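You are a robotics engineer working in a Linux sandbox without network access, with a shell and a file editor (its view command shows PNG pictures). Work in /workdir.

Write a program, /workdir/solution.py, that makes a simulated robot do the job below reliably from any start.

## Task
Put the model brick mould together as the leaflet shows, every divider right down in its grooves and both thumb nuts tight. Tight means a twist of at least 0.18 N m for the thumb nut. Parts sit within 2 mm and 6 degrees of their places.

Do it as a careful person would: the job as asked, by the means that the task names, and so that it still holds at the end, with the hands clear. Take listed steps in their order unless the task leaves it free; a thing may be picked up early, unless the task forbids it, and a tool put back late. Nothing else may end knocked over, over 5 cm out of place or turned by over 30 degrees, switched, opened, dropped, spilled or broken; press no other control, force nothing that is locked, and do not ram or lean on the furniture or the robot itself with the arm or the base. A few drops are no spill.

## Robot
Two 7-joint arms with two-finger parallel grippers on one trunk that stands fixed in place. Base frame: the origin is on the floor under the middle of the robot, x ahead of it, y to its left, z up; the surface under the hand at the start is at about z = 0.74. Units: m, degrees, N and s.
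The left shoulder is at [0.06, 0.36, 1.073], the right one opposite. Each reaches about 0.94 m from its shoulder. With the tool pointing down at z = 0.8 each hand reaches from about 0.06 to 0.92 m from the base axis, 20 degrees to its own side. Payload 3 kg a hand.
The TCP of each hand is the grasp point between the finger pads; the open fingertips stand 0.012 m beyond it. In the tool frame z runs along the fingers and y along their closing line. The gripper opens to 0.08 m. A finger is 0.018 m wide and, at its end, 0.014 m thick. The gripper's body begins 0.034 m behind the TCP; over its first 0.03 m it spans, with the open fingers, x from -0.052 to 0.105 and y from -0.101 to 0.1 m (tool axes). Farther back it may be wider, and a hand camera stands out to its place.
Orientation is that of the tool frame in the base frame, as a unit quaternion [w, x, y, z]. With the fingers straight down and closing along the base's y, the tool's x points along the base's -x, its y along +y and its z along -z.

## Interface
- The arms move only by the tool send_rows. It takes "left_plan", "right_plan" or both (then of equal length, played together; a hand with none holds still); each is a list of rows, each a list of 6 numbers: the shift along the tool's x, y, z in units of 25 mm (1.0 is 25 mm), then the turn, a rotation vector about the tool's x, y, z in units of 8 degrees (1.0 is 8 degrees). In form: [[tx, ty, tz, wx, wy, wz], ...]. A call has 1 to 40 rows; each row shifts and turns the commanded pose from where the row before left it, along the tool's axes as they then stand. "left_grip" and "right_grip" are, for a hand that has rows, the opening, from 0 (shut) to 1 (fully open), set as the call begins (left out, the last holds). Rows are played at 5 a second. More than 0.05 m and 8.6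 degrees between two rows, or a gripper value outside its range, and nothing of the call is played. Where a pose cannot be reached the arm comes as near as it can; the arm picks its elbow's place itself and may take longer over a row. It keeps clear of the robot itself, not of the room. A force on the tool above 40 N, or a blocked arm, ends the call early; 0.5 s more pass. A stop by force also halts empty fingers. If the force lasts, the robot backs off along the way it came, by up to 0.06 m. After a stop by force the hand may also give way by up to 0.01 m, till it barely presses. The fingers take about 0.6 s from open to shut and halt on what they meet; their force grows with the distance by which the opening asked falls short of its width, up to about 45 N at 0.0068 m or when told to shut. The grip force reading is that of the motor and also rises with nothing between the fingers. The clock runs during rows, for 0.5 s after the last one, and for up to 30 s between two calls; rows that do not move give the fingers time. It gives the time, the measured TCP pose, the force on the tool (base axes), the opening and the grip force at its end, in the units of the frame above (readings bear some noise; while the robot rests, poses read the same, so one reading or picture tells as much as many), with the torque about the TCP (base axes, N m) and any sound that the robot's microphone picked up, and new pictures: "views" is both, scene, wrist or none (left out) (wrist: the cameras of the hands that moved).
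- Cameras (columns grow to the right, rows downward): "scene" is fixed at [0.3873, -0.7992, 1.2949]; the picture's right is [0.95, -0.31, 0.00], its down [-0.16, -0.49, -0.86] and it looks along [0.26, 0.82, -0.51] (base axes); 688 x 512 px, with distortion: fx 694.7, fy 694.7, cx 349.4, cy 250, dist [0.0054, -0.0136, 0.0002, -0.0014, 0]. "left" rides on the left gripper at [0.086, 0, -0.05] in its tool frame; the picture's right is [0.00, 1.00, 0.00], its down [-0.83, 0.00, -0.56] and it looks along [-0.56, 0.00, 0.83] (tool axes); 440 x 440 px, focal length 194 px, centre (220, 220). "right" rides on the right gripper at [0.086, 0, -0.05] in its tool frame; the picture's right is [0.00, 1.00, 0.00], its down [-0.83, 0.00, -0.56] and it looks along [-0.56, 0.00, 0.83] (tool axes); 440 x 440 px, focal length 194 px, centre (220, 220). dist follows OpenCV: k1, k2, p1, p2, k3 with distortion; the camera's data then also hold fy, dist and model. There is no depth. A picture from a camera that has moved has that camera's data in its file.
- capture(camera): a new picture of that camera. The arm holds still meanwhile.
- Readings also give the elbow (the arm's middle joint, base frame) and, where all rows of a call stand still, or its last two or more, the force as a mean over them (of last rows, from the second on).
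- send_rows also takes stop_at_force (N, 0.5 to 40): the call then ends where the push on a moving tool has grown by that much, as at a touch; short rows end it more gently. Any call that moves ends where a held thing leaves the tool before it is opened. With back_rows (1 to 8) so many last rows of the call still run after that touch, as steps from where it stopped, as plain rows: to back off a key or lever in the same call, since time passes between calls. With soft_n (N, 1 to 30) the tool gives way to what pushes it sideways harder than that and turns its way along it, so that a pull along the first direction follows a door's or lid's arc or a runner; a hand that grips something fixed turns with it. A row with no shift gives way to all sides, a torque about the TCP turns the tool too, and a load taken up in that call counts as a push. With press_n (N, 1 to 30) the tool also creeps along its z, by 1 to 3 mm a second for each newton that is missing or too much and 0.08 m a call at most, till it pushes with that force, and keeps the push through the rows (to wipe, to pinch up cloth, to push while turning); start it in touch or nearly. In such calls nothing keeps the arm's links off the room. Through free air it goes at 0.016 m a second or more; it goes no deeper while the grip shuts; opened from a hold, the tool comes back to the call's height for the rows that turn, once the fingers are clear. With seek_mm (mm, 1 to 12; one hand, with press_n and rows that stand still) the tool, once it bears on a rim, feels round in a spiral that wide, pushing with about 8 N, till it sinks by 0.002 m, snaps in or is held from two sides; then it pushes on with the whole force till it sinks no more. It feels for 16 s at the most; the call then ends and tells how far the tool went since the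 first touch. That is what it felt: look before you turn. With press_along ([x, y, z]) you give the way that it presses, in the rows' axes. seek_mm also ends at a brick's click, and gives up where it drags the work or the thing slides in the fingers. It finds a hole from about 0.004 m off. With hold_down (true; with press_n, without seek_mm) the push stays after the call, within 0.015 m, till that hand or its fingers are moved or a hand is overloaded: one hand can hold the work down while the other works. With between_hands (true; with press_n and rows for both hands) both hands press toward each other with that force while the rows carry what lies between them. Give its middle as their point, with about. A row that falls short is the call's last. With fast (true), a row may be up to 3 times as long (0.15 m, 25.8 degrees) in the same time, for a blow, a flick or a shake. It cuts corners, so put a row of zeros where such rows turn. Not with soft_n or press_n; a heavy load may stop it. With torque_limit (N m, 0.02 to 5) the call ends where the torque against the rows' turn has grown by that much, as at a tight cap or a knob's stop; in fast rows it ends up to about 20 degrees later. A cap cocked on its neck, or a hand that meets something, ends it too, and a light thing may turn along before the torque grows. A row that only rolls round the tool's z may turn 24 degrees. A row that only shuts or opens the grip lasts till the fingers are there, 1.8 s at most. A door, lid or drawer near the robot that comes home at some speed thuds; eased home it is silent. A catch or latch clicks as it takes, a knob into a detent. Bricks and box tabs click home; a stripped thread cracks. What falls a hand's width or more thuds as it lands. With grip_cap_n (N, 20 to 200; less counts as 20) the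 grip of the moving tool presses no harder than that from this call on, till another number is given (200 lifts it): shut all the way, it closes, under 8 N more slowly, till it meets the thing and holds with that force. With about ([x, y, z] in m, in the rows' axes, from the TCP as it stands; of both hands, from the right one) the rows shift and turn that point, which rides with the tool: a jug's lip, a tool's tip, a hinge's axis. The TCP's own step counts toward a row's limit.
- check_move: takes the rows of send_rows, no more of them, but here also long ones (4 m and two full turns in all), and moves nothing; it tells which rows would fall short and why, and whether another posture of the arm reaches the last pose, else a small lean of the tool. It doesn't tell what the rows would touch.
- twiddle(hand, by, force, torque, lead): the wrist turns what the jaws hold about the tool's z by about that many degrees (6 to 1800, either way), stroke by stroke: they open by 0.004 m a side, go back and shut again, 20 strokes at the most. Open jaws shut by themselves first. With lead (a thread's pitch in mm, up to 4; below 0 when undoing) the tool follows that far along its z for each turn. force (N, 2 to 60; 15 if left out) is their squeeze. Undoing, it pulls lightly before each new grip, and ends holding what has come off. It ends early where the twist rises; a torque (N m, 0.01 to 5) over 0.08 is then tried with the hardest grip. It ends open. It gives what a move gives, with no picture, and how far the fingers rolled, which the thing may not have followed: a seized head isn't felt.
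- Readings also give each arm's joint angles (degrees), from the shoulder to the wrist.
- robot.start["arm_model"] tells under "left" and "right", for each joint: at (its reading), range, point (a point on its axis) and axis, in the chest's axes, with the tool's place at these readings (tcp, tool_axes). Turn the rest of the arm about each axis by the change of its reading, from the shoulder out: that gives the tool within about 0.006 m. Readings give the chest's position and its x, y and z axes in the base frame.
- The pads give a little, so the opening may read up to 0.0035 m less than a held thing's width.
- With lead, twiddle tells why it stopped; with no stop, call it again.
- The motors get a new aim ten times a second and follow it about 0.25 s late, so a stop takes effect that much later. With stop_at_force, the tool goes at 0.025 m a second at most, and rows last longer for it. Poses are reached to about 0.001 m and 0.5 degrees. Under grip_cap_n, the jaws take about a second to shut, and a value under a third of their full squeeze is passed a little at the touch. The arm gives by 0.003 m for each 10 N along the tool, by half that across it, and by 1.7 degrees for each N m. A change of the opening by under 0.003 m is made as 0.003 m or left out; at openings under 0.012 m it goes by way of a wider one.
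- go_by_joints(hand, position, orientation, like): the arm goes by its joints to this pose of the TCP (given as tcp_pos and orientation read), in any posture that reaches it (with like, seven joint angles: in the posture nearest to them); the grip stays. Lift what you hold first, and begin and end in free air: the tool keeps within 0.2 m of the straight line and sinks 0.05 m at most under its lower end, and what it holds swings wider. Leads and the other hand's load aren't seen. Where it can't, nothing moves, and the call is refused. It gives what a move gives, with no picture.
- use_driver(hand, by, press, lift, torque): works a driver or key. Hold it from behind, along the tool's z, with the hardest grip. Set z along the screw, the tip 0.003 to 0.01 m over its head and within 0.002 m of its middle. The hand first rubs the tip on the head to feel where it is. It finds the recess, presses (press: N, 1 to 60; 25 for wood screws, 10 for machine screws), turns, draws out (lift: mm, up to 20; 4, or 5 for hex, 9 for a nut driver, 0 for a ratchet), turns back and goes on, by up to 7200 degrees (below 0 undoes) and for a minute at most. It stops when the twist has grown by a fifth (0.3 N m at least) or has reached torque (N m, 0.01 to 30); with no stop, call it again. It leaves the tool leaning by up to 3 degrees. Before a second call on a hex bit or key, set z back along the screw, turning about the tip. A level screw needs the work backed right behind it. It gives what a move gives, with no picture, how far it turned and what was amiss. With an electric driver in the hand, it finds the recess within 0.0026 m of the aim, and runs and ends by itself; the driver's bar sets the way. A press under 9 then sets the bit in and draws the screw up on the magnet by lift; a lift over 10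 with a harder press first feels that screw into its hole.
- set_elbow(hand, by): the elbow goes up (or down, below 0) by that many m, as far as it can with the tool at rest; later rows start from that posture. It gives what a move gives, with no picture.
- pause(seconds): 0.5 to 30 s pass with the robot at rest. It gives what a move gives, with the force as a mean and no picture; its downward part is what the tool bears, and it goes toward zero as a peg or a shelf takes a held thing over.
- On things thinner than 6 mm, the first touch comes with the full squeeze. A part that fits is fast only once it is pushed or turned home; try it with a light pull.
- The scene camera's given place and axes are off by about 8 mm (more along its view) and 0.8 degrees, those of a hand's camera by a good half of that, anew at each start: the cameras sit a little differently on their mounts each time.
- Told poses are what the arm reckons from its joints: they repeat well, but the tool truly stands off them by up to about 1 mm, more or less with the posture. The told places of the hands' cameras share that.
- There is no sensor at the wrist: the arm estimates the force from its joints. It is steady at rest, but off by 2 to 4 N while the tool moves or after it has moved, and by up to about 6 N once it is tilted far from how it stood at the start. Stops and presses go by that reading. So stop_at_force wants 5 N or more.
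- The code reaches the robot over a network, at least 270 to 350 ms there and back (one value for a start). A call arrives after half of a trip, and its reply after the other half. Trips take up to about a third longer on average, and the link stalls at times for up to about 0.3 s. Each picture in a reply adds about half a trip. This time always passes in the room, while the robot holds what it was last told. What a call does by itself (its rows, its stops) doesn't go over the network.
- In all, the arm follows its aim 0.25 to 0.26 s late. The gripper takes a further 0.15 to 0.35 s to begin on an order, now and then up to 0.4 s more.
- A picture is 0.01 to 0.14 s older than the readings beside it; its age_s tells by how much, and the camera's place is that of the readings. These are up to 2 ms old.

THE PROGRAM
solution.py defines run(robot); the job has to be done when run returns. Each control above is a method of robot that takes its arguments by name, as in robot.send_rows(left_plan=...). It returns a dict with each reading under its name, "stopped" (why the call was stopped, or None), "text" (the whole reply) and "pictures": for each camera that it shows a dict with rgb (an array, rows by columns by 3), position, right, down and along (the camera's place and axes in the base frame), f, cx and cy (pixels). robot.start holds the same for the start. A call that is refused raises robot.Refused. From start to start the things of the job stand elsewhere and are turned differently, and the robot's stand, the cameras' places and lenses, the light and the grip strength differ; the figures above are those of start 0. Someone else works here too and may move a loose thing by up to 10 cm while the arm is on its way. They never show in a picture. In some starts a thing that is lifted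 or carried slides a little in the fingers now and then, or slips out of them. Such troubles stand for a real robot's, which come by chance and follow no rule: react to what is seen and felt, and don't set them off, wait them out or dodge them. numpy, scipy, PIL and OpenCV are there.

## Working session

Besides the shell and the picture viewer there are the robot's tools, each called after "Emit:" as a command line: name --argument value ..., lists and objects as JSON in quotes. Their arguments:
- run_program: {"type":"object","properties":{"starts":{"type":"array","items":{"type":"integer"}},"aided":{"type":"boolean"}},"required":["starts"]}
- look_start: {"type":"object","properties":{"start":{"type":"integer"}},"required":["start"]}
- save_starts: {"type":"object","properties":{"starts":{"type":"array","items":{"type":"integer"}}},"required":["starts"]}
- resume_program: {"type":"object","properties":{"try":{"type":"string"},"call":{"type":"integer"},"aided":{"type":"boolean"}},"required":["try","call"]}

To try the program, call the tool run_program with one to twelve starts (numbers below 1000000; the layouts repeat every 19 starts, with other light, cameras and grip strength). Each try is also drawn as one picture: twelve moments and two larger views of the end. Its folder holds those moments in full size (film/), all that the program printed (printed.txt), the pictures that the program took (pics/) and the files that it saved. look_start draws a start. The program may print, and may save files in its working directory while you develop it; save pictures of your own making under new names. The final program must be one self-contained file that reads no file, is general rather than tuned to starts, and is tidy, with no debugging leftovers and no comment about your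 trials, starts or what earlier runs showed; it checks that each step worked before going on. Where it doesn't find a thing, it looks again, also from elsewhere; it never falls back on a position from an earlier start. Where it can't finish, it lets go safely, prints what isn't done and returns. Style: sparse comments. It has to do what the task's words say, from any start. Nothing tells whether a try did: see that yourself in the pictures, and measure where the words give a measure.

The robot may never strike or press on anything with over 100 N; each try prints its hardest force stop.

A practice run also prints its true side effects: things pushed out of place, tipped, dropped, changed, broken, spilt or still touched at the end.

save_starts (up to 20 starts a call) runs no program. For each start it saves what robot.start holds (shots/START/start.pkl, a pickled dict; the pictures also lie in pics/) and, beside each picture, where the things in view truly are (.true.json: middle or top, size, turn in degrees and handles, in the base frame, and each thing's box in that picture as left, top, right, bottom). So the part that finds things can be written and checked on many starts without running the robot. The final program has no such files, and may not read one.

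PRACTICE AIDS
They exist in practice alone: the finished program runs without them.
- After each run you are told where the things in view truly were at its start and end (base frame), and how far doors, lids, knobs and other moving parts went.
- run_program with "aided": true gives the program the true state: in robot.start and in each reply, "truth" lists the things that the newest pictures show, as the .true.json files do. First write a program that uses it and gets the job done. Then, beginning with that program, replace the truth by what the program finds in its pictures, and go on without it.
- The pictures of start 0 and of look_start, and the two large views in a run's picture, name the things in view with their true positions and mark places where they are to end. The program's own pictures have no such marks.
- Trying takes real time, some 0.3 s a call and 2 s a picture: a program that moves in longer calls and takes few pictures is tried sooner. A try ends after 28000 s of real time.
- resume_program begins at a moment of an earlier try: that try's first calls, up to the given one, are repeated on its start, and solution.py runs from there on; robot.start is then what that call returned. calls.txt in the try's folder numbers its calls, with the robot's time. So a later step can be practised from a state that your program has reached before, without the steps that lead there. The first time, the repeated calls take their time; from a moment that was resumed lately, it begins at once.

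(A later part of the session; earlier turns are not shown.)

```bash
cd /workdir; cat src/f_plan.py
```

```text
# ---------------------------------------------------------------- choosing grasps

# `hold` is the hand's pose in the part's frame once shut; `reach` the one it comes in, maybe rolled.
Grasp = collections.namedtuple('Grasp', 'cost hold reach width opening thin fitting')
Contact = collections.namedtuple('Contact', 'cost frame width deepest fitting')


@functools.cache
def contacts(shape):
    """All ways of pinching a part, as hand frames with their origin at the contact."""
    found, axes = {}, np.eye(3)
    for k, (axis, width, deepest, points) in enumerate(shape.pinches):
        y, z = axes[axis], axes[1] if axis == 2 else -axes[2]
        for twin, point, angle, side in itertools.product(shape.twins, points, range(-180, 180, 15), (0, 180)):
            T = twin @ frame(np.c_[np.cross(y, z), y, z], point) @ turn('y', angle) @ turn('z', side)
            fitting = k == 0 and abs(angle) <= (0 if shape is NUT else 30)
            slope = 0 if shape is NUT and axis == 2 else abs((angle + 45) % 90 - 45)
            cost, key = 0.5 * slope + 0.15 * abs(point[0]) + 3 * (not fitting), tuple(T.round(3).flat)
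            if fitting or key not in found:
                found[key] = Contact(cost, T, width, deepest, fitting)
    return list(found.values())


def strain(arm, hand):
    """How awkward a pose is for an arm; infinite out of reach."""
    slack = arm.slack(hand)
    if slack < 3:
        return np.inf
    return 0.8 * max(0, 20 - slack) + 0.1 * slant(hand @ DOWN) + 0.02 * abs(arm.posture(hand)[3] - arm.middle_yaw(hand))


def widest(hand, width, others, margins):
    """The widest of these openings that leaves the fingers room, and that room."""
    best = (-np.inf, 0)
    for margin in margins:
        opening = min(width + 2 * margin, 80)
        room = clearance(hand_at(hand, opening), others, 2.5)
        if room > best[0] + 0.3:
            best = room, opening
        if room >= 2.5:
            break
    return best[::-1]


def make_grasp(contact, roll, part, others, seated=None):
    """The deepest grasp at this contact for which there is room, at the seat too if one is given."""
    shape, width = part.shape, contact.width
    back = -contact.frame[:3, 2]
    above = min((shape.bounds[int(b > 0), k] - contact.frame[k, 3]) / b for k, b in enumerate(back) if abs(b) > 0.01)
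    for deep in [contact.deepest] + [d for d in (4.6, 3.2, 2.2, 1.3, 0.3, -0.7) if d < contact.deepest]:
        bite = deep + above - width / 2 * np.sin(np.radians(abs(roll)))
        reach, hold = (contact.frame @ turn('x', r) @ shift(z=deep - 12) for r in (roll, 0))
        if bite < 2.3:
            break
        if min(clearance(hand_at(part.pose @ reach, width + 4), others, 1),
               clearance(hand_at(hold, width + 4), [(shape, np.eye(4))], 1)) < 0.45:
            continue
        if seated and clearance(hand_at(seated[0] @ hold, width + 3.5), seated[1], 1) < 0.8:
            continue
        opening, room = widest(part.pose @ reach, width, others, (8, 5, 3, 2))
        leaflet = clearance(hand_at(part.pose @ reach, opening)[:1], others)
        cost = 25 / bite + 2 * (2.5 - room) + 12 / (opening - width) + 2 * (10 - leaflet)
        return Grasp(cost, hold, reach, width, opening, bite < 5, contact.fitting)


def approaches(arms, part, fitting):
    """Cost, arm, contact and roll of each way in which a hand reaches the part from above."""
    found = []
    for contact in contacts(part.shape):
        if contact.fitting < fitting or (part.pose @ contact.frame)[2, 2] > -0.6:
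            continue
        for arm, roll in itertools.product(arms, (0,) if in_holder(*part) else (0, -6, 6, -11, 11, -15, 15)):
            cost = contact.cost + abs(roll) + strain(arm, part.pose @ contact.frame @ turn('x', roll) @ shift(z=-6))
            if cost < np.inf:
                found.append((cost, arm, contact, roll))
    return sorted(found, key=lambda f: f[0])


def seatings(arm, shape, hold, plate, seats):
    """Cost, seat and the part's pose on the plate for each seat that the arm reaches with this hold."""
    options = [(strain(arm, plate @ seat @ twin @ hold), seat, seat @ twin)
               for seat in seats for twin in shape.twins if (twin @ hold)[2, 2] < -0.8]
    return sorted((o for o in options if o[0] < np.inf), key=lambda o: o[0])


def best_pick(arms, part, others, plate=None, seats=None, extra=None):
    """The best (arm, grasp): one that can fit the part if seats are given. `extra` adds to a grasp's cost."""
    best, least = None, np.inf
    for cost, arm, contact, roll in approaches(arms, part, seats is not None):
        if cost + 3 > least:
            break
        seated = None
        if seats is not None:
            options = seatings(arm, part.shape, contact.frame @ shift(z=-6), plate, seats)
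            if not options or cost + options[0][0] + 3 > least:
                continue
            cost, seated = cost + options[0][0], (plate @ options[0][2], others)
        grasp = make_grasp(contact, roll, part, others, seated)
        if grasp and cost + grasp.cost < least:
            cost += grasp.cost + (extra(arm, grasp) if extra else 0)
            if cost < least:
                best, least = (arm, grasp), cost
    return best


def best_take(taker, shape, given, plate, seats, mould):
    """Cost and grasp with which a second hand takes a part over so as to fit it, or to stand it up."""
    best, giver = (np.inf, None), hand_at(given.hold, given.width + 12)
    for contact in sorted((c for c in contacts(shape) if c.fitting), key=lambda c: c.cost):
        hold = contact.frame @ shift(z=contact.deepest - 12 - 9 * np.sin(np.radians(min(slant(contact.frame @ DOWN), 180 - slant(contact.frame @ DOWN)))))
        if contact.cost > best[0] or hold[:3, 2] @ given.hold[:3, 2] > 0.3:
            continue
        options = [o for o in seatings(taker, shape, hold, plate, seats)[:1]
                   if clearance(hand_at(plate @ o[2] @ hold, contact.width + 3.5), mould, 1) > 0.8]
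        cost = contact.cost + (options[0][0] if options else np.inf if shape in HOLDERS else 25)
        if cost < best[0]:
            opening = min(contact.width + 14, 80)
            hands = [hand_at(hold @ shift(z=-back), opening) for back in (0, 20, 45)]
            palms = min(clearance(hands[0][:1], giver, 25), clearance(hands[0], giver[:1], 25))
            cost += 0.6 * (25 - palms)
            if palms > 7 and cost < best[0] and all(clearance(h, giver, 3) > 2 for h in hands):
                best = cost, Grasp(cost, hold, hold, contact.width, opening, False, True)
    return best


def meetings(giver, taker, given, taken, place):
    """Poses of the part in the air at which both hands can hold it, the easiest first."""
    z1, z2 = given[:3, 2], taken[:3, 2]
    across = (z1 - z2) / norm(z1 - z2)
    down = z1 + z2 if norm(z1 + z2) > 0.2 else np.cross(across, given[:3, 0])
    down = down / norm(down)
    base = frame(np.c_[[giver.side, 0, 0], [0, -giver.side, 0], [0, 0, -1]] @ np.c_[np.cross(across, down), across, down].T)
    base = base @ shift(*-(given[:3, 3] + taken[:3, 3]) / 2)
    options = []
    for yaw, tip, swing in itertools.product((0, -25, 25, -50, 50), (0, -15, 15), range(-180, 180, 20)):
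        pose = shift(*place) @ turn('z', yaw) @ turn('x', tip) @ turn('y', swing) @ base
        hands = ((giver, pose @ given), (taker, pose @ taken))
        if all(slant(T @ DOWN) < 96 and arm.slack(T) > 25 for arm, T in hands):
            options.append((sum(strain(arm, T) + 0.3 * max(0, 90 - arm.slack(T)) for arm, T in hands)
                            + 0.1 * (abs(yaw) + abs(tip)), pose))
    return [pose for _, pose in sorted(options, key=lambda o: o[0])]
```

```bash
cd /workdir; sed -n 1,270p src/g_job.py
```

```text
# ---------------------------------------------------------------- the job

CENTRE = np.array([680.0, 40, 750])
BENCH = np.array([470.0, 30, TABLE])
PLATE_Z = TABLE + 2
TORQUE = 0.3
LEAD = 1.25


class Job:
    def __init__(self, robot):
        self.robot = robot
        self.arms = [Arm(robot, 'right'), Arm(robot, 'left')]
        self.plate = self.leaflet = None
        self.fixed = [(DESK, shift(z=TABLE))]
        self.loose, self.built = [], []
        self.todo = list(SEATS)
        self.last_seen = None

    def mould(self):
        return [(shape, self.plate @ T) for shape, T in [(PLATE, np.eye(4)), *self.built]] if self.plate is not None else []

    def things(self, but=None):
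        return self.fixed + self.mould() + [t for t in self.loose if t is not but]

    def seats(self, shape):
        return [T for s, T in self.todo if s is shape]

    def other(self, arm):
        return self.arms[arm is self.arms[0]]

    # ---- moving about

    def aloft(self, arm, hand):
        """The nearest pose at which hand and load clear everything on the table."""
        bodies = hand_at(hand, 80) + ([(arm.load.shape, hand @ arm.load.pose)] if arm.load else [])
        X = np.concatenate([apply(T, corners(b)) for s, T in bodies for b in s.boxes])
        ceiling = max([TABLE + 57] + [apply(T, s.corners)[:, 2].max() for s, T in self.things() if s is not LEAFLET]) + 15
        move = shift(z=max(0, ceiling - X[:, 2].min()))
        if self.leaflet is not None:
            move[0, 3] = -max(0, apply(inv(self.leaflet) @ move, X)[:, 0].max() + 12) / self.leaflet[0, 0]
        return move @ hand

    def travel(self, arm, goal, grip=None):
        start = self.aloft(arm, arm.aim)
        over = [self.aloft(arm, T) for T in arm.route(start, self.aloft(arm, goal), step=28 if arm.load else 40)]
        poses = arm.route(arm.aim, start, step=20) + arm.route(start, *over, step=48) + arm.route(over[-1], goal, goal, step=20)
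        if not arm.play(poses, grip=grip):
            raise Setback(f'the {arm.name} hand met something')

    def park(self, arm):
        if norm((arm.aim - arm.home)[:3, 3]) > 20:
            self.travel(arm, arm.home)

    def look_from(self, arm, hand, grip=None):
        """Takes a picture from as near this pose as the arm gets."""
        self.park(self.other(arm))
        excess = wrap(arm.posture(hand)[3] - arm.middle_yaw(hand))
        hand = shift(*hand[:3, 3]) @ turn('z', np.clip(excess, -140, 140) - excess) @ frame(hand[:3, :3])
        hand = self.aloft(arm, hand)
        for _ in range(60):
            if arm.slack(hand) < 12:
                hand = shift(*(5 * (arm.shoulder - hand[:3, 3]) / norm((arm.shoulder - hand[:3, 3])[:2]))[:2]) @ hand
        self.travel(arm, hand, grip)
        return arm.look()

    def survey(self, arm, centre, distance):
        yaws = sorted((-75, 0, 75), key=lambda yaw: abs(yaw - arm.posture(arm.aim)[3]))
        yaws = [yaws[0], 0, -yaws[0]] if yaws[0] else [75, 0, -75]
        return [self.look_from(arm, viewpoint([*centre[:2], TABLE + 10], yaw, distance), None if arm.load else 80) for yaw in yaws]

    # ---- finding things

    def fit_mould(self, views, pose, doubt, others=()):
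        pose = upright(*pose[:2, 3], PLATE_Z, heading(pose))
        return align(views, [(PLATE, np.eye(4)), *self.built], pose, [*self.loose, *others], pose,
                     [doubt, doubt, 0.7, 0.1, 0.1, doubt / 2.5], (12, 5) if doubt > 2 else (5,))

    def register(self, view, doubt, others=()):
        """Corrects the picture's pose so that the mould appears where it is believed to be."""
        fit = self.fit_mould([view], self.plate, doubt, others)
        view.drift = inv(view.tool) @ self.plate @ inv(fit.pose) @ view.hand
        return fit.quality > 0.12

    def find_mould(self, arm):
        """Looks for the plate afresh, from further off."""
        for shift_by, yaw in ((0, 0), (-60, 40), (60, -40)):
            view = self.look_from(arm, viewpoint(CENTRE + [0, shift_by, 0], yaw, 330))
            score, pose = find_slab([view], PLATE, 'mould', CENTRE, 300)
            fit = max((self.fit_mould([view], pose @ T, 4) for T in (np.eye(4), HALF)), key=lambda f: f.evidence)
            note('mould', fit.pose[:3, 3], heading(fit.pose), score, fit.quality)  # dbg
            if score > 0.5 and fit.quality > 0.15:
                self.plate = fit.pose
                return
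        raise Setback('the mould plate is not to be seen')

    def set_up(self, arm):
        """Learns how this hand's camera sits, from the fingers and the plate. Gives the wide picture."""
        for attempt in range(4):
            arm.mount = MOUNT
            wide = self.look_from(arm, viewpoint(CENTRE + [0, 50 * (-1) ** attempt * (attempt > 1), 0], 0, 330), 80)
            arm.table_colour = np.log(np.median(wide.smooth[:120], (0, 1)) + 4)
            rough_mount(wide)
            score, plate = find_slab([wide], PLATE, 'grey', CENTRE, 300)
            if score < 0.5:
                continue
            self.plate = plate = self.fit_mould([wide], plate, 4).pose
            s = -arm.side
            views = [self.look_from(arm, viewpoint(plate[:3, 3] + [x, s * y, 16], s * yaw, distance, pitch), gap)
                     for x, y, yaw, distance, pitch, gap in ((-20, 0, 0, 190, 0, 80), (-20, -40, -45, 190, -10, 40),
                                                             (0, -40, 30, 160, -25, 80), (0, -40, 90, 170, -25, 80))]
            match_readings([wide, *views])
            self.plate = self.fit_mould([wide], plate, 4).pose
            for view in views:
                self.register(view, 5)
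            plate = calibrate(views, self.plate)
            arm.bias += plate[2, 3] - PLATE_Z
            arm.aim = views[-1].tool
            fits = [self.fit_mould([view], plate, 0.5) for view in views]
            note('setup', arm.name, score, plate[:3, 3], heading(plate), untwist(inv(MOUNT) @ arm.mount), arm.skew, np.array([f.quality for f in fits]))  # dbg
            if min(f.quality for f in fits) > 0.1:
                self.plate = fits[0].pose
                return wide
        raise Setback('the mould plate is not to be seen')

    def collect(self, views, shapes, centre, radius):
        """Adds the missing parts of these shapes that the pictures show to the loose ones."""
        for tint in dict.fromkeys(shape.tint for shape in shapes):
            kinds = [shape for shape in PARTS if shape.tint == tint and self.seats(shape)]
            missing = sum(len(self.seats(s)) - sum(t.shape is s for t in self.loose) for s in kinds)
            if missing > 0:
                self.loose += find_parts(views, kinds, centre, radius, self.things(), missing)

    def explore(self):
        pictures, boards = [], []
        for arm in self.arms:
            self.park(self.other(arm))
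            wide = self.set_up(arm)
            pictures.append(wide)
            self.leaflet = find_leaflet(pictures, self.plate)[1]
            near = self.plate[:3, 3] + [0, 285 * arm.side, 0]
            near[0] = 710
            views = self.survey(arm, near, 270)
            pictures += views
            score, board = find_slab(views, BOARD, 'wood', near, 200)
            fit = align(views, [(BOARD, np.eye(4))], board, [], board, [3, 3, 0.3, 0.05, 0.05, 1.5])
            note('board', score, fit.pose[:3, 3], heading(fit.pose), fit.quality)  # dbg
            if score > 0.5:
                self.fixed.append((BOARD, upright(*fit.pose[:2, 3], TABLE, heading(fit.pose))))
            boards.append((views, fit.pose[:3, 3]))
        self.leaflet = find_leaflet(pictures, self.plate)[1]
        self.fixed.append((LEAFLET, self.leaflet))
        note('leaflet', self.leaflet[:3, 3], heading(self.leaflet))  # dbg
        for views, centre in boards[::-1]:
            self.collect(views, PARTS[1:] + PARTS[:1], centre, 170)
        self.fixed += [(HOLDERS[t.shape], t.pose) for t in self.loose if in_holder(*t)]

    def search(self, shape, enough):
        """Looks round the table, beginning where the part was last, till enough of its kind are known."""
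        x, y = self.plate[:2, 3]
        places = [(self.last_seen, 210)] * (self.last_seen is not None)
        places += [(T[:3, 3], 270) for s, T in self.fixed if s is BOARD][::-1 if shape in HOLDERS else 1]
        places += [(self.plate[:3, 3], 240)] + [(np.array([480, y + dy, 0]), 270) for dy in (0, -280, 280)]
        places += [(np.array([700, y + dy, 0]), 270) for dy in (-480, 480)]
        for centre, distance in places:
            if sum(t.shape is shape for t in self.loose) >= enough:
                break
            note('search', shape.name, centre)  # dbg
            arm = self.arms[int(centre[1] > 20)]
            self.collect(self.survey(arm, centre, distance), [shape], centre, 0.7 * distance)
        self.last_seen = None

    def lose(self, part, why):
        self.loose.remove(part)
        self.last_seen = part.middle
        raise Setback(f'the {part.shape.name} {why}')

    # ---- handling

    def pick(self, arm, part, grasp):
        shape, others = part.shape, self.things(part)
        level = lies_level(shape, part.pose, others)
        hand = part.pose @ grasp.reach
        above = upright(*hand[:3, 3] + [0, 0, 60], arm.posture(hand)[3]) @ DOWN @ shift(-62)
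        views = [self.look_from(arm, above, max(grasp.opening, 40))]
        first = refine(views, shape, part.pose, others, 3.5, level)
        note('pick', shape.name, arm.name, views[0].tag, level, 'q %.2f' % first.quality, offset(shape, part.pose, first.pose), 'hand', arm.posture(hand), 'open', grasp.opening, grasp.hold[:3, 3])  # dbg
        if first.quality < 0.25:
            self.lose(part, 'is not where it was')
        self.travel(arm, first.pose @ grasp.reach @ shift(z=-28), grasp.opening)
        views.append(arm.look())
        second = refine(views[1:], shape, first.pose, others, 2, level)
        both = refine(views, shape, first.pose, others, 1.5, level)
        note('  near', 'q %.2f %.2f' % (second.quality, both.quality), offset(shape, first.pose, second.pose), offset(shape, first.pose, both.pose))  # dbg
        if second.quality < 0.2 or apart(shape, first.pose, second.pose) > 4:
            self.lose(part, 'has been moved')
        rival = max((refine(views, shape, T, others, 1.5, level) for T in flips(shape, both.pose)[1:]),
                    key=lambda f: f.evidence, default=both)
        if rival.evidence > 1.12 * both.evidence:
            part.pose = rival.pose
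            raise Setback(f'the {shape.name} lies the other way round')
        moved, part.pose = apart(shape, part.pose, both.pose), both.pose
        hand = part.pose @ grasp.reach
        if moved > 4 and (clearance(hand_at(hand, grasp.opening), others) < 0.3 or arm.slack(hand) < 2):
            raise Setback(f'the {shape.name} needs another grasp')
        arm.move(hand @ shift(z=-22), step=10)
        left = arm.feel(shift(z=-1.0 * grasp.thin) @ hand, 3)
        if left < 4:
            arm.grip(0)
        note('  shut', 'left %.1f' % left, arm.gap, 'rival %.2f' % (rival.evidence / both.evidence))  # dbg
        if not arm.holds(grasp.width):
            arm.grip(grasp.opening)
            self.lose(part, 'was missed')
        self.loose.remove(part)
        arm.load, arm.grasp = Thing(shape, inv(grasp.hold)), grasp

    def measure_load(self, arm, view):
        """Finds how the part sits in the fingers, where it may have slid or swung."""
        shape, view.load = arm.load.shape, []
        pose = view.hand @ inv(arm.grasp.hold)
        pivot = view.hand @ shift(z=6) @ turn('y', np.degrees(np.arctan2(-view.hand[2, 0], -view.hand[2, 2])))
        sideways = 0.4 + arm.grasp.thin + 2 * (not arm.grasp.fitting)
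        best = None
        for sigma in ([sideways, 0.3, 2.2, 0.5, 2.5, 0.1 if shape is NUT else 0.8], [2.5, 0.6, 4, 2, 12, 2]):
            fit = align([view], [(shape, np.eye(4))], pose, self.mould(), pivot, sigma)
            note('  load', view.tag, untwist(inv(pivot) @ fit.pose @ inv(pose) @ pivot), 'q %.2f' % fit.quality)  # dbg
            if best is None or fit.quality > max(best.quality + 0.15, 0.3):
                best = fit
            if best.quality > 0.35:
                break
        arm.load.pose = inv(view.hand) @ best.pose
        view.load = [tuple(arm.load)]

    def measure_both(self, arm, views):
        """Fits the load and the mould in the same picture, so that the camera's errors cancel."""
        dump(self, 'both', arm, views)  # dbg
        self.measure_load(arm, views[-1])
        fit = self.fit_mould(views, self.plate, 2.5)
        note('  plate', untwist(inv(self.plate) @ fit.pose), 'q %.2f' % fit.quality, *versus(views[-1], fit.pose, arm.load.shape, views[-1].hand @ arm.load.pose))  # dbg
        if fit.quality > 0.12:
            self.plate = fit.pose
        return fit.quality > 0.12

    def put_down(self, arm):
        """Sets the load on the free table in front, where both hands reach it."""
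        shape = arm.load.shape
        self.travel(arm, self.aloft(arm, arm.aim))
        self.measure_load(arm, arm.look())
        held, options = arm.load.pose, []
        for rest, yaw, dx, dy in itertools.product(shape.rests, range(0, 360, 30), (0, -40, 40), range(-180, 181, 60)):
            pose = shift(*BENCH + [dx, dy, 0]) @ turn('z', yaw) @ rest @ shift(*-shape.middle)
            pose = shift(z=TABLE - apply(pose, shape.corners)[:, 2].min()) @ pose
            hand = pose @ inv(held)
            if slant(hand @ DOWN) < 50:
                options.append((strain(arm, hand) + slant(hand @ DOWN) + 0.1 * (abs(dx) + abs(dy)) + 15 * abs(pose[0, 0]), pose))
        around = self.things()[1:]
        pose = next((pose for _, pose in sorted(options, key=lambda o: o[0]) if clearance(
            [(shape, pose), *hand_at(pose @ inv(held), 80)], around, 20) >= 20), None)
        if pose is None:
            raise Setback('there is no room to put a part down')
        hand = pose @ inv(held)
        self.travel(arm, shift(z=14) @ hand)
        left = arm.feel(shift(z=-6) @ hand)
        note('down', shape.name, pose[:3, 3], slant(pose), arm.posture(hand), 'left %.1f' % left)  # dbg
        arm.let_go(min(80, arm.grasp.width + 16))
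        self.loose.append(Thing(shape, pose))
        arm.move(arm.aim @ shift(z=-30), step=10)
```

```bash
cd /workdir; sed -n 271,530p src/g_job.py; cat dev/rec.py dev/dbg.py dev/ed.py
```

```text
    def hand_over(self, giver, taken):
        taker, shape = self.other(giver), giver.load.shape
        self.travel(giver, self.aloft(giver, giver.aim))
        self.measure_load(giver, giver.look())
        given = inv(giver.load.pose)
        for pose in meetings(giver, taker, given, taken.hold, BENCH + [30, 0, 130])[:12]:
            rise = max((self.aloft(arm, pose @ T) - pose @ T)[2, 3] for arm, T in ((giver, given), (taker, taken.hold)))
            pose = shift(z=rise) @ pose
            ways = [pose @ taken.hold @ shift(z=z) for z in (-150, 0)]
            if giver.can_follow(pose @ given, pose @ given @ shift(z=-90)) and taker.can_follow(*ways):
                break
        else:
            raise Setback('the hands cannot meet')
        note('meet', giver.posture(pose @ given), taker.posture(pose @ taken.hold), taken.hold[:3, 3])  # dbg
        self.travel(giver, pose @ given)
        view = giver.look()
        self.measure_load(giver, view)
        pose = view.hand @ giver.load.pose
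        fingers, views = hand_at(view.hand, giver.gap), []
        self.travel(taker, pose @ taken.hold @ shift(z=-150), taken.opening)
        for back in (70, 26):
            taker.move(pose @ taken.hold @ shift(z=-back), step=20)
            views.append(taker.look())
            fit = align(views, [(shape, np.eye(4))], pose, fingers, pose @ shift(*shape.middle), [2.5] * 3 + [1.5] * 3)
            note('  take', views[-1].tag, offset(shape, pose, fit.pose), 'q %.2f' % fit.quality)  # dbg
            if fit.quality < 0.15:
                raise Setback(f'the {shape.name} is not seen in the other hand')
            pose = fit.pose
        taker.move(pose @ taken.hold @ shift(z=-20), step=10)
        if taker.feel(pose @ taken.hold, 3) < 4:
            taker.grip(0)
        note('  taken', taker.gap, taker.reply[taker.name + '_ft_force'])  # dbg
        if not taker.holds(taken.width):
            taker.grip(taken.opening)
            raise Setback(f'the {shape.name} was missed in the other hand')
        giver.let_go(min(80, giver.grasp.width + 12))
        taker.load, taker.grasp = Thing(shape, inv(taken.hold)), taken
        giver.move(giver.aim @ shift(z=-30), step=8)
        giver.move(giver.aim @ shift(z=-100))
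        self.park(giver)

    def insert(self, arm):
        """Lowers the load into an open seat. Gives that seat, or None if the arm reaches none."""
        shape = arm.load.shape
        self.park(self.other(arm))

        def goal(height):
            return shift(z=height) @ self.plate @ place @ inv(arm.load.pose)

        for attempt in range(4):
            options = seatings(arm, shape, arm.grasp.hold, self.plate, self.seats(shape))
            if not options:
                return None
            _, seat, place = options[0]
            over = self.aloft(arm, goal(shape.entry + 15))
            self.travel(arm, max((over @ shift(x) for x in (25, 12, 0)), key=lambda T: min(arm.slack(T), 8)))
            views = [arm.look()]
            if not self.measure_both(arm, views):
                self.find_mould(arm)
                continue
            arm.move(self.aloft(arm, goal(0)), goal(shape.entry + 4), step=12)
            if not self.measure_both(arm, [*views, arm.look()]):
                continue
            arm.move(goal(shape.entry + 2), step=3)
            arm.feel(goal(-2), force=12)
            for sway in (1.8, 3.2, None):
                view = arm.look(False)
                self.measure_both(arm, [view])
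                error = apply(inv(self.plate) @ view.hand @ arm.load.pose, shape.middle) - apply(place, shape.middle)
                note('  depth', error, 'F', arm.reply[arm.name + '_ft_force'])  # dbg
                if error[2] < (8.3 if shape is NUT else 1.4 if sway else 5) and norm(error[:2]) < 3:
                    return seat
                if sway:
                    self.wiggle(arm, sway)
            arm.move(shift(z=shape.entry + 6 - error[2]) @ arm.aim, step=4)
        raise Setback(f'the {shape.name} does not go in')

    def wiggle(self, arm, sway):
        """Presses lightly while working the part to and fro along the plate."""
        across = 0.3 + 0.3 * sway
        angle = np.degrees(0.8 / arm.load.shape.lever[2])
        centre = upright(*(arm.aim @ arm.load.pose)[:3, 3], heading(self.plate))
        poses = [centre @ upright(sway * np.sin(a), across * np.sin(5 * a), 0, angle * np.sin(3 * a)) @ inv(centre) @ arm.aim
                 for a in np.linspace(0, 2 * np.pi, 40)]
        arm.play(poses, press_n=9, press_along=(-arm.aim[2, :3]).tolist())

    def right_spine(self):
        """The spine may lean in its groove until a divider holds it; a fingertip's edge nudges it upright."""
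        seat = self.built[0][1]
        for _ in range(5):
            hands = [(arm, self.plate @ T @ shift(15, 0, 75) @ DOWN) for arm in self.arms for T in (np.eye(4), HALF)]
            arm, hand = min(hands, key=lambda h: strain(*h) + norm((h[0].aim - h[1])[:3, 3]) / 20)
            pose = self.judge([self.look_from(arm, hand, 80)], SPINE, seat)
            if pose is None:
                self.find_mould(arm)
                continue
            top = apply(inv(self.plate) @ pose, [0, 0, 29])
            if abs(top[1]) < 2.5:
                return
            side, away = np.sign(top[1]), np.sign(self.plate[0, 1])
            face = 3 / np.tan(np.radians(35 if side != away else 55))
            edge = self.plate @ shift(19, side * (abs(top[1]) + 2.5 + face), top[2] - 3)
            tips = [edge @ turn('x', 35 * away) @ DOWN @ shift(0, 54 * away, -12) @ T for T in (np.eye(4), HALF)]
            arm, tip = min(itertools.product(self.arms, tips), key=lambda h: strain(*h))
            note('nudge', arm.name, top, arm.posture(tip))  # dbg
            self.look_from(arm, shift(z=25) @ tip, 80)
            across = shift(*self.plate[:3, 1] * -side * abs(top[1]))
            arm.move(shift(z=4) @ tip, step=10)
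            arm.go(tip, across @ tip, shift(z=6) @ across @ tip, step=1, stop_at_force=12)
        raise Setback('the spine does not stand upright')

    def tighten(self, arm):
        """Runs the nut down from the open or shut fingers about its head."""
        for _ in range(5):
            reply = arm.read(self.robot.twiddle(hand=arm.name, by=1800, lead=LEAD, torque=TORQUE))
            arm.aim = arm.pose
            note('  twiddle', reply['time'], reply.get('fingers rolled'), reply['stopped'], arm.pose[:3, 3])  # dbg
            if reply['stopped']:
                return 'torque' in reply['stopped']
        return False

    def judge(self, views, shape, seat):
        """Pose of the part at a seat as the pictures show it against the mould, or None if it isn't there."""
        dump(self, 'judge', views[0].arm, views, shape, seat)  # dbg
        if not all([self.register(view, 2.5, [(shape, self.plate @ seat)] * (shape is not SPINE)) for view in views]):
            return None
        pose, rest = self.plate @ seat, [(s, T) for s, T in self.mould() if not (s is shape is SPINE)]
        sigma = np.r_[0.7, 0.7, 2.5, np.minimum(np.degrees(2 / shape.lever[:2]), 3), np.degrees(0.7 / shape.lever[2])]
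        starts = [pose @ shift(z=2) @ turn('x', lean) @ shift(z=-2) for lean in ((0, -12, 12) if shape is SPINE else (0,))]
        fits = [align(views, [(shape, np.eye(4))], T, rest, T @ shift(*shape.middle), sigma) for T in starts]
        fit = max(fits, key=lambda f: f.evidence)
        note('judge', shape.name, views[0].tag, offset(shape, pose, fit.pose), 'apart %.1f q' % apart(shape, pose, fit.pose), [round(float(f.quality), 2) for f in fits], *versus(views[-1], self.plate, shape, fit.pose))  # dbg
        return fit.pose if fit.quality > 0.1 else None

    def inspect(self, arm, shape, seat):
        """Judges the seat from where the hand is and from the side; twice, as the plate may have slid."""
        for _ in range(2):
            yaw, target = arm.posture(arm.aim)[3], apply(self.plate @ seat, shape.middle)
            yaw += 80 if yaw < arm.middle_yaw(arm.aim) else -80
            views = [arm.look(), self.look_from(arm, viewpoint(target, yaw, 130, -10), 80)]
            fit = self.fit_mould(views, self.plate, 4, [(shape, self.plate @ seat)])
            if fit.quality > 0.12:
                self.plate = fit.pose
                pose = self.judge(views, shape, seat)
                if pose is not None:
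                    return pose
            self.find_mould(arm)
            self.look_from(arm, viewpoint(apply(self.plate @ seat, shape.middle), 0, 130, -10))
        self.last_seen = (self.plate @ seat)[:3, 3]
        raise Setback(f'the {shape.name} is not in its seat')

    def finish(self, arm, seat):
        """Lets go of the part in its seat, tightens it if it is a nut, and checks that it sits right."""
        shape, hand = arm.load.shape, arm.aim
        opening = widest(hand, arm.grasp.width, self.mould(), (5, 3, 1.75))[0]
        tight = True
        if shape is NUT:
            if slant(hand @ DOWN) > 1.5:
                arm.let_go(opening)
                arm.move(upright(*(self.plate @ seat)[:2, 3], hand[2, 3], arm.posture(hand)[3]) @ DOWN, step=2)
            arm.load = None
            tight = self.tighten(arm)
        arm.let_go(opening)
        arm.move(arm.aim @ shift(z=-28), step=7)
        pose = self.inspect(arm, shape, seat)
        if apart(shape, self.plate @ seat, pose, foot=shape is SPINE) > 2.2 or not tight:
            self.loose.append(Thing(shape, pose))
            raise Setback(f'the {shape.name} is not right down')
        self.todo = [(s, T) for s, T in self.todo if T is not seat]
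        self.built.append((shape, seat))

    def advance(self, shape):
        """Fits one part of this kind, or brings it a step nearer to that."""
        seats = self.seats(shape)
        if shape in (RAIL, DIVIDER) and not any(s is DIVIDER for s, _ in self.built):
            self.right_spine()
        self.search(shape, len(seats) if self.last_seen is not None else 1)
        parts = [t for t in self.loose if t.shape is shape]
        if not parts:
            raise Setback(f'a {shape.name} is not to be found')
        part = min(parts, key=lambda t: norm(t.middle - self.plate[:3, 3]))
        others, takes = self.things(part), {}

        def passing(arm, grasp):
            takes[id(grasp)] = best_take(self.other(arm), shape, grasp, self.plate, seats, self.mould())
            return takes[id(grasp)][0]

        plan = best_pick(self.arms, part, others, self.plate, seats)
        direct = plan is not None
        stands = shape not in HOLDERS and any(slant(part.pose @ twin) < 20 for twin in shape.twins)
        if not plan and not stands and (shape is NUT or part.middle[0] < BENCH[0] + 60):
            plan = best_pick(self.arms, part, others, extra=passing)
        taken = takes[id(plan[1])][1] if plan and not direct else None
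        plan = plan or best_pick(self.arms, part, others)
        if not plan:
            self.lose(part, 'is out of reach')
        arm, grasp = plan
        note('==', shape.name, arm.name, 'direct' if direct else 'pass' if taken else 'stage', arm.reply['time'])  # dbg
        threaded = [T for T in seats if shape is NUT and apart(NUT, self.plate @ T @ shift(z=4), part.pose) < 8]
        self.pick(arm, part, grasp)
        if threaded:
            return self.finish(arm, threaded[0])
        arm.move(shift(z=18) @ arm.aim, step=6)
        if taken:
            self.hand_over(arm, taken)
            arm = self.other(arm)
        seat = self.insert(arm) if direct or taken else None
        if seat is None:
            self.put_down(arm)
        else:
            self.finish(arm, seat)

    def recover(self):
        """Gets both hands empty and clear."""
        for arm in sorted(self.arms, key=lambda a: a.load is not None):
            if arm.load and not arm.holds(arm.grasp.width):
                self.last_seen, arm.load = arm.pose[:3, 3], None
            if slant(arm.aim @ DOWN) > 35 and not arm.load:
                arm.go(arm.aim @ shift(z=-100), step=15)
                self.park(arm)
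            if arm.load:
                self.put_down(arm)

    def build(self):
        self.explore()
        for shape in PARTS:
            tries = 0
            while self.seats(shape):
                tries += 1
                if tries > 6 + sum(s is shape for s, _ in SEATS):
                    raise Setback(f'the {shape.name} could not be fitted')
                try:
                    self.recover()
                    self.advance(shape)
                except Setback as setback:
                    note('!!', setback)  # dbg
                    print(setback)


def run(robot):
    robot = Recorder(robot)  # dbg
    job = Job(robot)
    job = hook(job)  # dbg
    try:
        job.build()
    except (Setback, robot.Refused) as trouble:
        print('Giving up:', trouble)
    for step in (job.recover, *(functools.partial(job.park, arm) for arm in job.arms)):
        try:
            step()
        except (Setback, robot.Refused) as trouble:
            print(trouble)
    if job.todo:
        print('Not done:', ', '.join(shape.name for shape, _ in job.todo))
    else:
        print('The mould is together and both nuts are tight.')

class Recorder:
    """dev only: logs calls and replies"""
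    def __init__(self, robot):
        self._r = robot; self.count = -1; self.truth = None; self.Refused = robot.Refused
        self.start = robot.start
        self._add('start', {}, robot.start)
    def _add(self, name, k, r):
        d = {a: b for a, b in r.items() if a != 'pictures'}
        d['pictures'] = {c: {**p, 'rgb': cv2.imencode('.png', p['rgb'])[1]} for c, p in (r.get('pictures') or {}).items()}
        import pickle
        self.count += 1; self.truth = r.get('truth')
        with open('log.pkl', 'ab') as f: pickle.dump((name, k, d), f)
    def __getattr__(self, name):
        def f(**k):
            r = getattr(self._r, name)(**k); self._add(name, k, r); return r
        return f

np.set_printoptions(precision=1, suppress=True, linewidth=250)
def note(*a):
    with open('dbg.txt','a') as f: print(*['%.2f'%x if isinstance(x,float) else x for x in a],file=f)
def offset(shape,A,B): return np.r_[apply(inv(A)@B,shape.middle)-shape.middle,untwist(inv(A)@B)[3:]]
def hook(job): return job

def dump(job, kind, arm, views, shape=None, seat=None):
    import pickle
    d = dict(kind=kind, arm=arm.name, mount=arm.mount, bias=arm.bias, skew=arm.skew, colour=arm.table_colour, plate=job.plate,
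             views=[(v.tag, v.gap, [(s.name, T) for s, T in v.load]) for v in views], built=[(s.name, T) for s, T in job.built],
             loose=[(t.shape.name, t.pose) for t in job.loose], shape=(shape or arm.load.shape).name, seat=seat,
             load=arm.load and arm.load.pose, grasp=arm.grasp and tuple(arm.grasp))
    with open('state.pkl', 'ab') as f: pickle.dump(d, f)
def true_place(view, name, near):
    c = [np.array(t['centre']) * 1000 for t in view.truth or [] if t['name'].endswith(name) or name == 'plate' and t['name'] == 'mould plate']
    return min(c, key=lambda p: norm(p - near)) if c else None
def versus(view, plate, shape, pose):
    p, mid = true_place(view, 'plate', 0), apply(pose, shape.middle)
    q = true_place(view, shape.name, mid)
    if p is None or q is None: return []
    p[2] = 742
    return ['| plate err', (plate[:3, 3] - p) @ plate[:3, :3], 'rel err', ((mid - plate[:3, 3]) - (q - p)) @ plate[:3, :3], 'true', (q - p) @ plate[:3, :3]]

def sub(p,a,b,cnt=1):
    p='/workdir/src/'+p+'.py'; s=open(p).read(); assert a in s,(p,a); open(p,'w').write(s.replace(a,b,cnt))
def between(p,a,b,new):
    p='/workdir/src/'+p+'.py'; s=open(p).read(); i=s.index(a); j=s.index(b,i) if b else len(s); open(p,'w').write(s[:i]+new+s[j:])
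```

```bash
cd /workdir; ls runs; grep -n "stop\|!!" runs/012_*/dbg.txt | grep -v "None$" | grep -v "grown by" | cut -c1-260 | head -80
```

```text
002_start1
003_start4
004_start4
005_start0
005_start11
005_start13
005_start17
005_start2
005_start4
006_start12
006_start7
007_start7
008_start0
008_start10
008_start12
008_start14
008_start15
008_start16
008_start18
008_start3
008_start5
008_start6
008_start7
008_start9
009_start4
010_start19
010_start22
010_start26
011_start19
011_start20
011_start22
011_start26
011_start27
011_start29
011_start31
011_start35
012_start21
012_start22
012_start23
012_start24
012_start25
012_start29
012_start31
012_start35
runs/012_start21/dbg.txt:60:  stop right 242.00 [ 1.4 -1.   3.8] [-1.4, -2.4, 2.9] 11.70 stopped in row 6 (right hand): the force on the tool changed by as much as was asked; the 
runs/012_start21/dbg.txt:113:  stop left 423.00 [-5.2 80.  -1.3] [-1.7, 0.8, 0.1] 0.00 stopped in row 11 (left hand): the held thing left the tool; the commanded pose is now the
runs/012_start21/dbg.txt:114:!! the divider slipped out of the fingers
runs/012_start21/dbg.txt:122:  stop left 471.70 [-0.3 -1.3 14. ] [-0.8, -0.1, 0.6] 38.10 stopped in row 8 (left hand): the force on the tool changed by as much as was asked; the c
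runs/012_start21/dbg.txt:166:  stop right 628.70 [ 0.8 -0.4  4.9] [0.1, -0.8, 0.5] 73.00 stopped in row 16 (right hand): the force on the tool changed by as much as was asked; the
runs/012_start21/dbg.txt:178:  stop right 659.40 [1.2 0.5 0.2] [0.4, 0.5, 0.6] 80.10 stopped in row 9 (right hand): the force on the tool changed by as much as was asked; the 
runs/012_start21/dbg.txt:184:  stop right 675.00 [0.9 0.9 4.5] [-0.5, 0.2, 0.8] 73.00 stopped in row 16 (right hand): the force on the tool changed by as much as was asked; the
runs/012_start21/dbg.txt:202:  stop right 720.20 [ 0.4 -0.3  8.3] [-0.9, 0.5, -0.4] 25.30 stopped in row 8 (right hand): the force on the tool changed by as much as was asked; the 
runs/012_start21/dbg.txt:218:  stop right 933.70 [ 0.5 -0.5  9.1] [0.5, 0.2, -0.3] 25.30 stopped in row 7 (right hand): the force on the tool changed by as much as was asked; the 
runs/012_start22/dbg.txt:46:  stop right 191.20 [-0.1  0.4  4.2] [-1.2, 1.1, 0.6] 11.70 stopped in row 6 (right hand): the force on the tool changed by as much as was asked; the 
runs/012_start22/dbg.txt:176:  stop right 635.30 [-0.3  1.4  8.6] [-1.4, 0.4, 1.4] 25.50 stopped in row 8 (right hand): the force on the tool changed by as much as was asked; the 
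runs/012_start22/dbg.txt:189:  stop right 853.10 [1.6 2.2 5.2] [0.1, 1.4, 0.2] 25.40 stopped in row 15 (right hand): the force on the tool changed by as much as was asked; the
runs/012_start22/dbg.txt:199:  stop left 890.70 [ 1.1 -0.8  8.4] [0.0, 0.2, -0.6] 25.40 stopped in row 8 (left hand): the force on the tool changed by as much as was asked; the c
runs/012_start23/dbg.txt:64:  stop right 259.40 [ 1.2 -0.   5.9] [-0.4, -2.5, 0.3] 11.70 stopped in row 6 (right hand): the force on the tool changed by as much as was asked; the 
runs/012_start23/dbg.txt:118:  stop left 444.20 [-7.4 52.5 -0.2] [-1.4, -0.4, 1.7] 0.00 stopped in row 13 (left hand): the held thing left the tool; the commanded pose is now the
runs/012_start23/dbg.txt:119:!! the divider slipped out of the fingers
runs/012_start23/dbg.txt:122:!! the divider is out of reach
runs/012_start23/dbg.txt:125:!! the divider is out of reach
runs/012_start23/dbg.txt:128:!! the divider is out of reach
runs/012_start23/dbg.txt:131:!! the divider is out of reach
runs/012_start23/dbg.txt:134:!! the divider is out of reach
runs/012_start23/dbg.txt:137:!! the divider is out of reach
runs/012_start23/dbg.txt:140:!! the divider is out of reach
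runs/012_start24/dbg.txt:43:  stop right 196.80 [-0.6 -1.   3.8] [-0.6, -2.7, 0.5] 11.80 stopped in row 7 (right hand): the force on the tool changed by as much as was asked; the 
runs/012_start24/dbg.txt:110:  stop left 424.20 [-1.3  0.3 -0.5] [0.7, 1.1, -0.6] 19.20 stopped in row 1 (left hand): the force on the tool passed its limit at 40 N (the readings
runs/012_start24/dbg.txt:153:  stop right 560.70 [-0.4 -0.1  0.2] [-0.5, -1.0, 1.8] 79.90 stopped in row 9 (right hand): the force on the tool changed by as much as was asked; the 
runs/012_start24/dbg.txt:159:  stop right 577.20 [-0.4 -0.1  4.4] [0.0, -1.9, 1.3] 73.00 stopped in row 16 (right hand): the force on the tool changed by as much as was asked; the
runs/012_start24/dbg.txt:177:  stop right 627.80 [-0.5 -0.4  8.1] [-0.3, -2.7, 0.4] 25.40 stopped in row 8 (right hand): the force on the tool changed by as much as was asked; the 
runs/012_start24/dbg.txt:194:  stop right 836.80 [-0.6 -0.7  8.7] [0.0, -1.7, 0.8] 25.40 stopped in row 7 (right hand): the force on the tool changed by as much as was asked; the 
runs/012_start25/dbg.txt:147:  stop left 548.00 [-0.6 -1.5  5.7] [-0.3, 2.9, 1.3] 73.10 stopped in row 13 (left hand): the force on the tool changed by as much as was asked; the 
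runs/012_start25/dbg.txt:161:  stop right 586.90 [1.6 0.7 0.1] [0.4, -1.1, 1.7] 80.00 stopped in row 9 (right hand): the force on the tool changed by as much as was asked; the 
runs/012_start25/dbg.txt:179:  stop right 643.10 [1.  0.8 8.3] [-0.3, 0.6, 2.1] 25.50 stopped in row 8 (right hand): the force on the tool changed by as much as was asked; the 
runs/012_start25/dbg.txt:195:  stop right 854.60 [1.3 0.1 8.3] [0.0, 1.7, 3.1] 25.30 stopped in row 9 (right hand): the force on the tool changed by as much as was asked; the 
runs/012_start29/dbg.txt:27:  stop left 133.40 [ 1.  -0.3  5.4] [0.2, 1.3, 1.6] 3.90 stopped in row 7 (left hand): the force on the tool changed by as much as was asked; the c
runs/012_start29/dbg.txt:42:!! the rail was missed
runs/012_start29/dbg.txt:54:  stop right 228.60 [2.3 4.  9.9] [-0.5, 1.1, -1.2] 11.70 stopped in row 7 (right hand): the force on the tool changed by as much as was asked; the 
runs/012_start29/dbg.txt:70:  stop right 260.70 [2.3 4.  9.4] [-0.1, 0.1, -0.4] 11.70 stopped in row 6 (right hand): the force on the tool changed by as much as was asked; the 
runs/012_start29/dbg.txt:84:!! the rail is not in its seat
runs/012_start29/dbg.txt:116:  stop right 417.60 [0.8 4.4 6.8] [0.7, 1.3, -0.9] 11.70 stopped in row 7 (right hand): the force on the tool changed by as much as was asked; the 
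runs/012_start29/dbg.txt:134:  stop right 475.60 [1.4 3.  5.7] [-0.3, 1.4, -1.2] 11.70 stopped in row 7 (right hand): the force on the tool changed by as much as was asked; the 
runs/012_start29/dbg.txt:144:!! the rail is not in its seat
runs/012_start29/dbg.txt:158:  stop right 596.70 [ 2.3  4.3 10.7] [0.0, 0.3, -3.1] 11.70 stopped in row 7 (right hand): the force on the tool changed by as much as was asked; the 
runs/012_start29/dbg.txt:172:!! the rail is not right down
runs/012_start29/dbg.txt:186:  stop right 697.90 [0.8 4.  7. ] [-1.1, -0.7, -1.4] 11.70 stopped in row 7 (right hand): the force on the tool changed by as much as was asked; the 
runs/012_start29/dbg.txt:209:  stop left 796.40 [ 2.1 -1.2 26.5] [0.2, 0.4, 2.4] 19.50 stopped in row 7 (left hand): the force on the tool changed by as much as was asked; the c
runs/012_start29/dbg.txt:307:  stop left 1083.70 [ 0.8 -1.3 17.7] [0.1, 1.4, 2.4] 73.30 stopped in row 8 (left hand): the force on the tool changed by as much as was asked; the c
runs/012_start29/dbg.txt:327:!! the nut was missed
runs/012_start29/dbg.txt:334:!! the nut was missed
runs/012_start29/dbg.txt:341:!! the nut was missed
runs/012_start29/dbg.txt:348:!! the nut was missed
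runs/012_start29/dbg.txt:359:  stop right 1267.90 [ 0.9  3.6 10.1] [-0.9, 0.9, -1.3] 25.70 stopped in row 8 (right hand): the force on the tool changed by as much as was asked; the 
runs/012_start29/dbg.txt:373:  stop right 1463.40 [3.5 4.9 7.1] [-0.1, -0.3, -2.0] 25.70 stopped in row 12 (right hand): the force on the tool changed by as much as was asked; the
runs/012_start29/dbg.txt:383:  stop left 1501.00 [ 0.6 -0.8 10.3] [0.3, 1.3, 0.8] 25.70 stopped in row 8 (left hand): the force on the tool changed by as much as was asked; the c
runs/012_start31/dbg.txt:96:  stop left 336.30 [ 1.8 -0.4 -0. ] [0.1, 1.6, 0.0] 19.60 stopped in row 1 (left hand): the force on the tool passed its limit at 40 N (the readings
runs/012_start31/dbg.txt:112:!! the divider is not in its seat
runs/012_start31/dbg.txt:150:  stop left 520.10 [ 1.2 -0.6  2.9] [1.7, 1.3, 1.8] 19.60 stopped in row 20 (left hand): the force on the tool changed by as much as was asked; the 
runs/012_start31/dbg.txt:184:!! the bar is not where it was
runs/012_start31/dbg.txt:189:!! the bar is not where it was
runs/012_start31/dbg.txt:201:  stop left 697.30 [ 1.5 -1.  16.1] [-0.8, 2.6, 0.2] 73.20 stopped in row 9 (left hand): the force on the tool changed by as much as was asked; the c
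runs/012_start31/dbg.txt:215:!! the bar is not right down
runs/012_start31/dbg.txt:225:  stop right 759.10 [ 0.8  1.  15.1] [-1.5, -0.5, 0.3] 73.20 stopped in row 9 (right hand): the force on the tool changed by as much as was asked; the 
runs/012_start31/dbg.txt:245:  stop right 792.10 [ 0.4  1.8 15.5] [0.2, -1.2, 0.3] 73.20 stopped in row 10 (right hand): the force on the tool changed by as much as was asked; the
runs/012_start31/dbg.txt:271:  stop left 857.70 [ 1.7 -0.8 16. ] [-0.5, 1.7, -0.1] 73.20 stopped in row 10 (left hand): the force on the tool changed by as much as was asked; the 
runs/012_start31/dbg.txt:292:  stop left 891.80 [ 1.3 -1.9  5.2] [-1.1, 1.8, 1.2] 73.20 stopped in row 16 (left hand): the force on the tool changed by as much as was asked; the 
runs/012_start31/dbg.txt:313:  stop right 944.10 [1.3 1.2 8.9] [-1.2, 0.8, 0.7] 25.60 stopped in row 8 (right hand): the force on the tool changed by as much as was asked; the 
runs/012_start31/dbg.txt:324:!! the nut is not right down
runs/012_start31/dbg.txt:337:  stop right 1359.80 [0.6 0.4 5.8] [-1.1, -0.8, 0.5] 25.60 stopped in row 13 (right hand): the force on the tool changed by as much as was asked; the
runs/012_start31/dbg.txt:347:  stop left 1397.10 [ 0.9 -0.9  8.8] [-0.4, 3.1, 1.4] 25.60 stopped in row 8 (left hand): the force on the tool changed by as much as was asked; the c
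runs/012_start31/dbg.txt:355:!! the nut is not right down
runs/012_start35/dbg.txt:26:  stop left 130.90 [-0.2  1.1  4.7] [-1.3, -1.3, 1.0] 3.80 stopped in row 7 (left hand): the force on the tool changed by as much as was asked; the c
runs/012_start35/dbg.txt:141:  stop left 517.00 [ 0.1 -0.3 19.9] [-1.2, -2.4, 2.8] 73.30 stopped in row 7 (left hand): the force on the tool changed by as much as was asked; the c
runs/012_start35/dbg.txt:153:  stop left 549.80 [-0.4 -0.2  1.2] [-0.5, 0.1, 4.5] 79.90 stopped in row 9 (left hand): the force on the tool changed by as much as was asked; the c
runs/012_start35/dbg.txt:161:  stop left 568.00 [-0.1 -0.3  5.8] [0.4, -1.0, 3.7] 73.30 stopped in row 16 (left hand): the force on the tool changed by as much as was asked; the 
runs/012_start35/dbg.txt:179:  stop right 620.10 [-0.7 -0.2  9.2] [-1.4, 2.4, -0.5] 25.60 stopped in row 10 (right hand): the force on the tool changed by as much as was asked; the
runs/012_start35/dbg.txt:192:  stop right 817.90 [-0.6 -0.9  6.1] [-0.9, 2.4, -1.0] 25.70 stopped in row 11 (right hand): the force on the tool changed by as much as was asked; the
runs/012_start35/dbg.txt:204:  stop left 856.00 [-0.2  1.1 10.1] [-1.5, -0.7, 3.6] 25.60 stopped in row 7 (left hand): the force on the tool changed by as much as was asked; the c
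```

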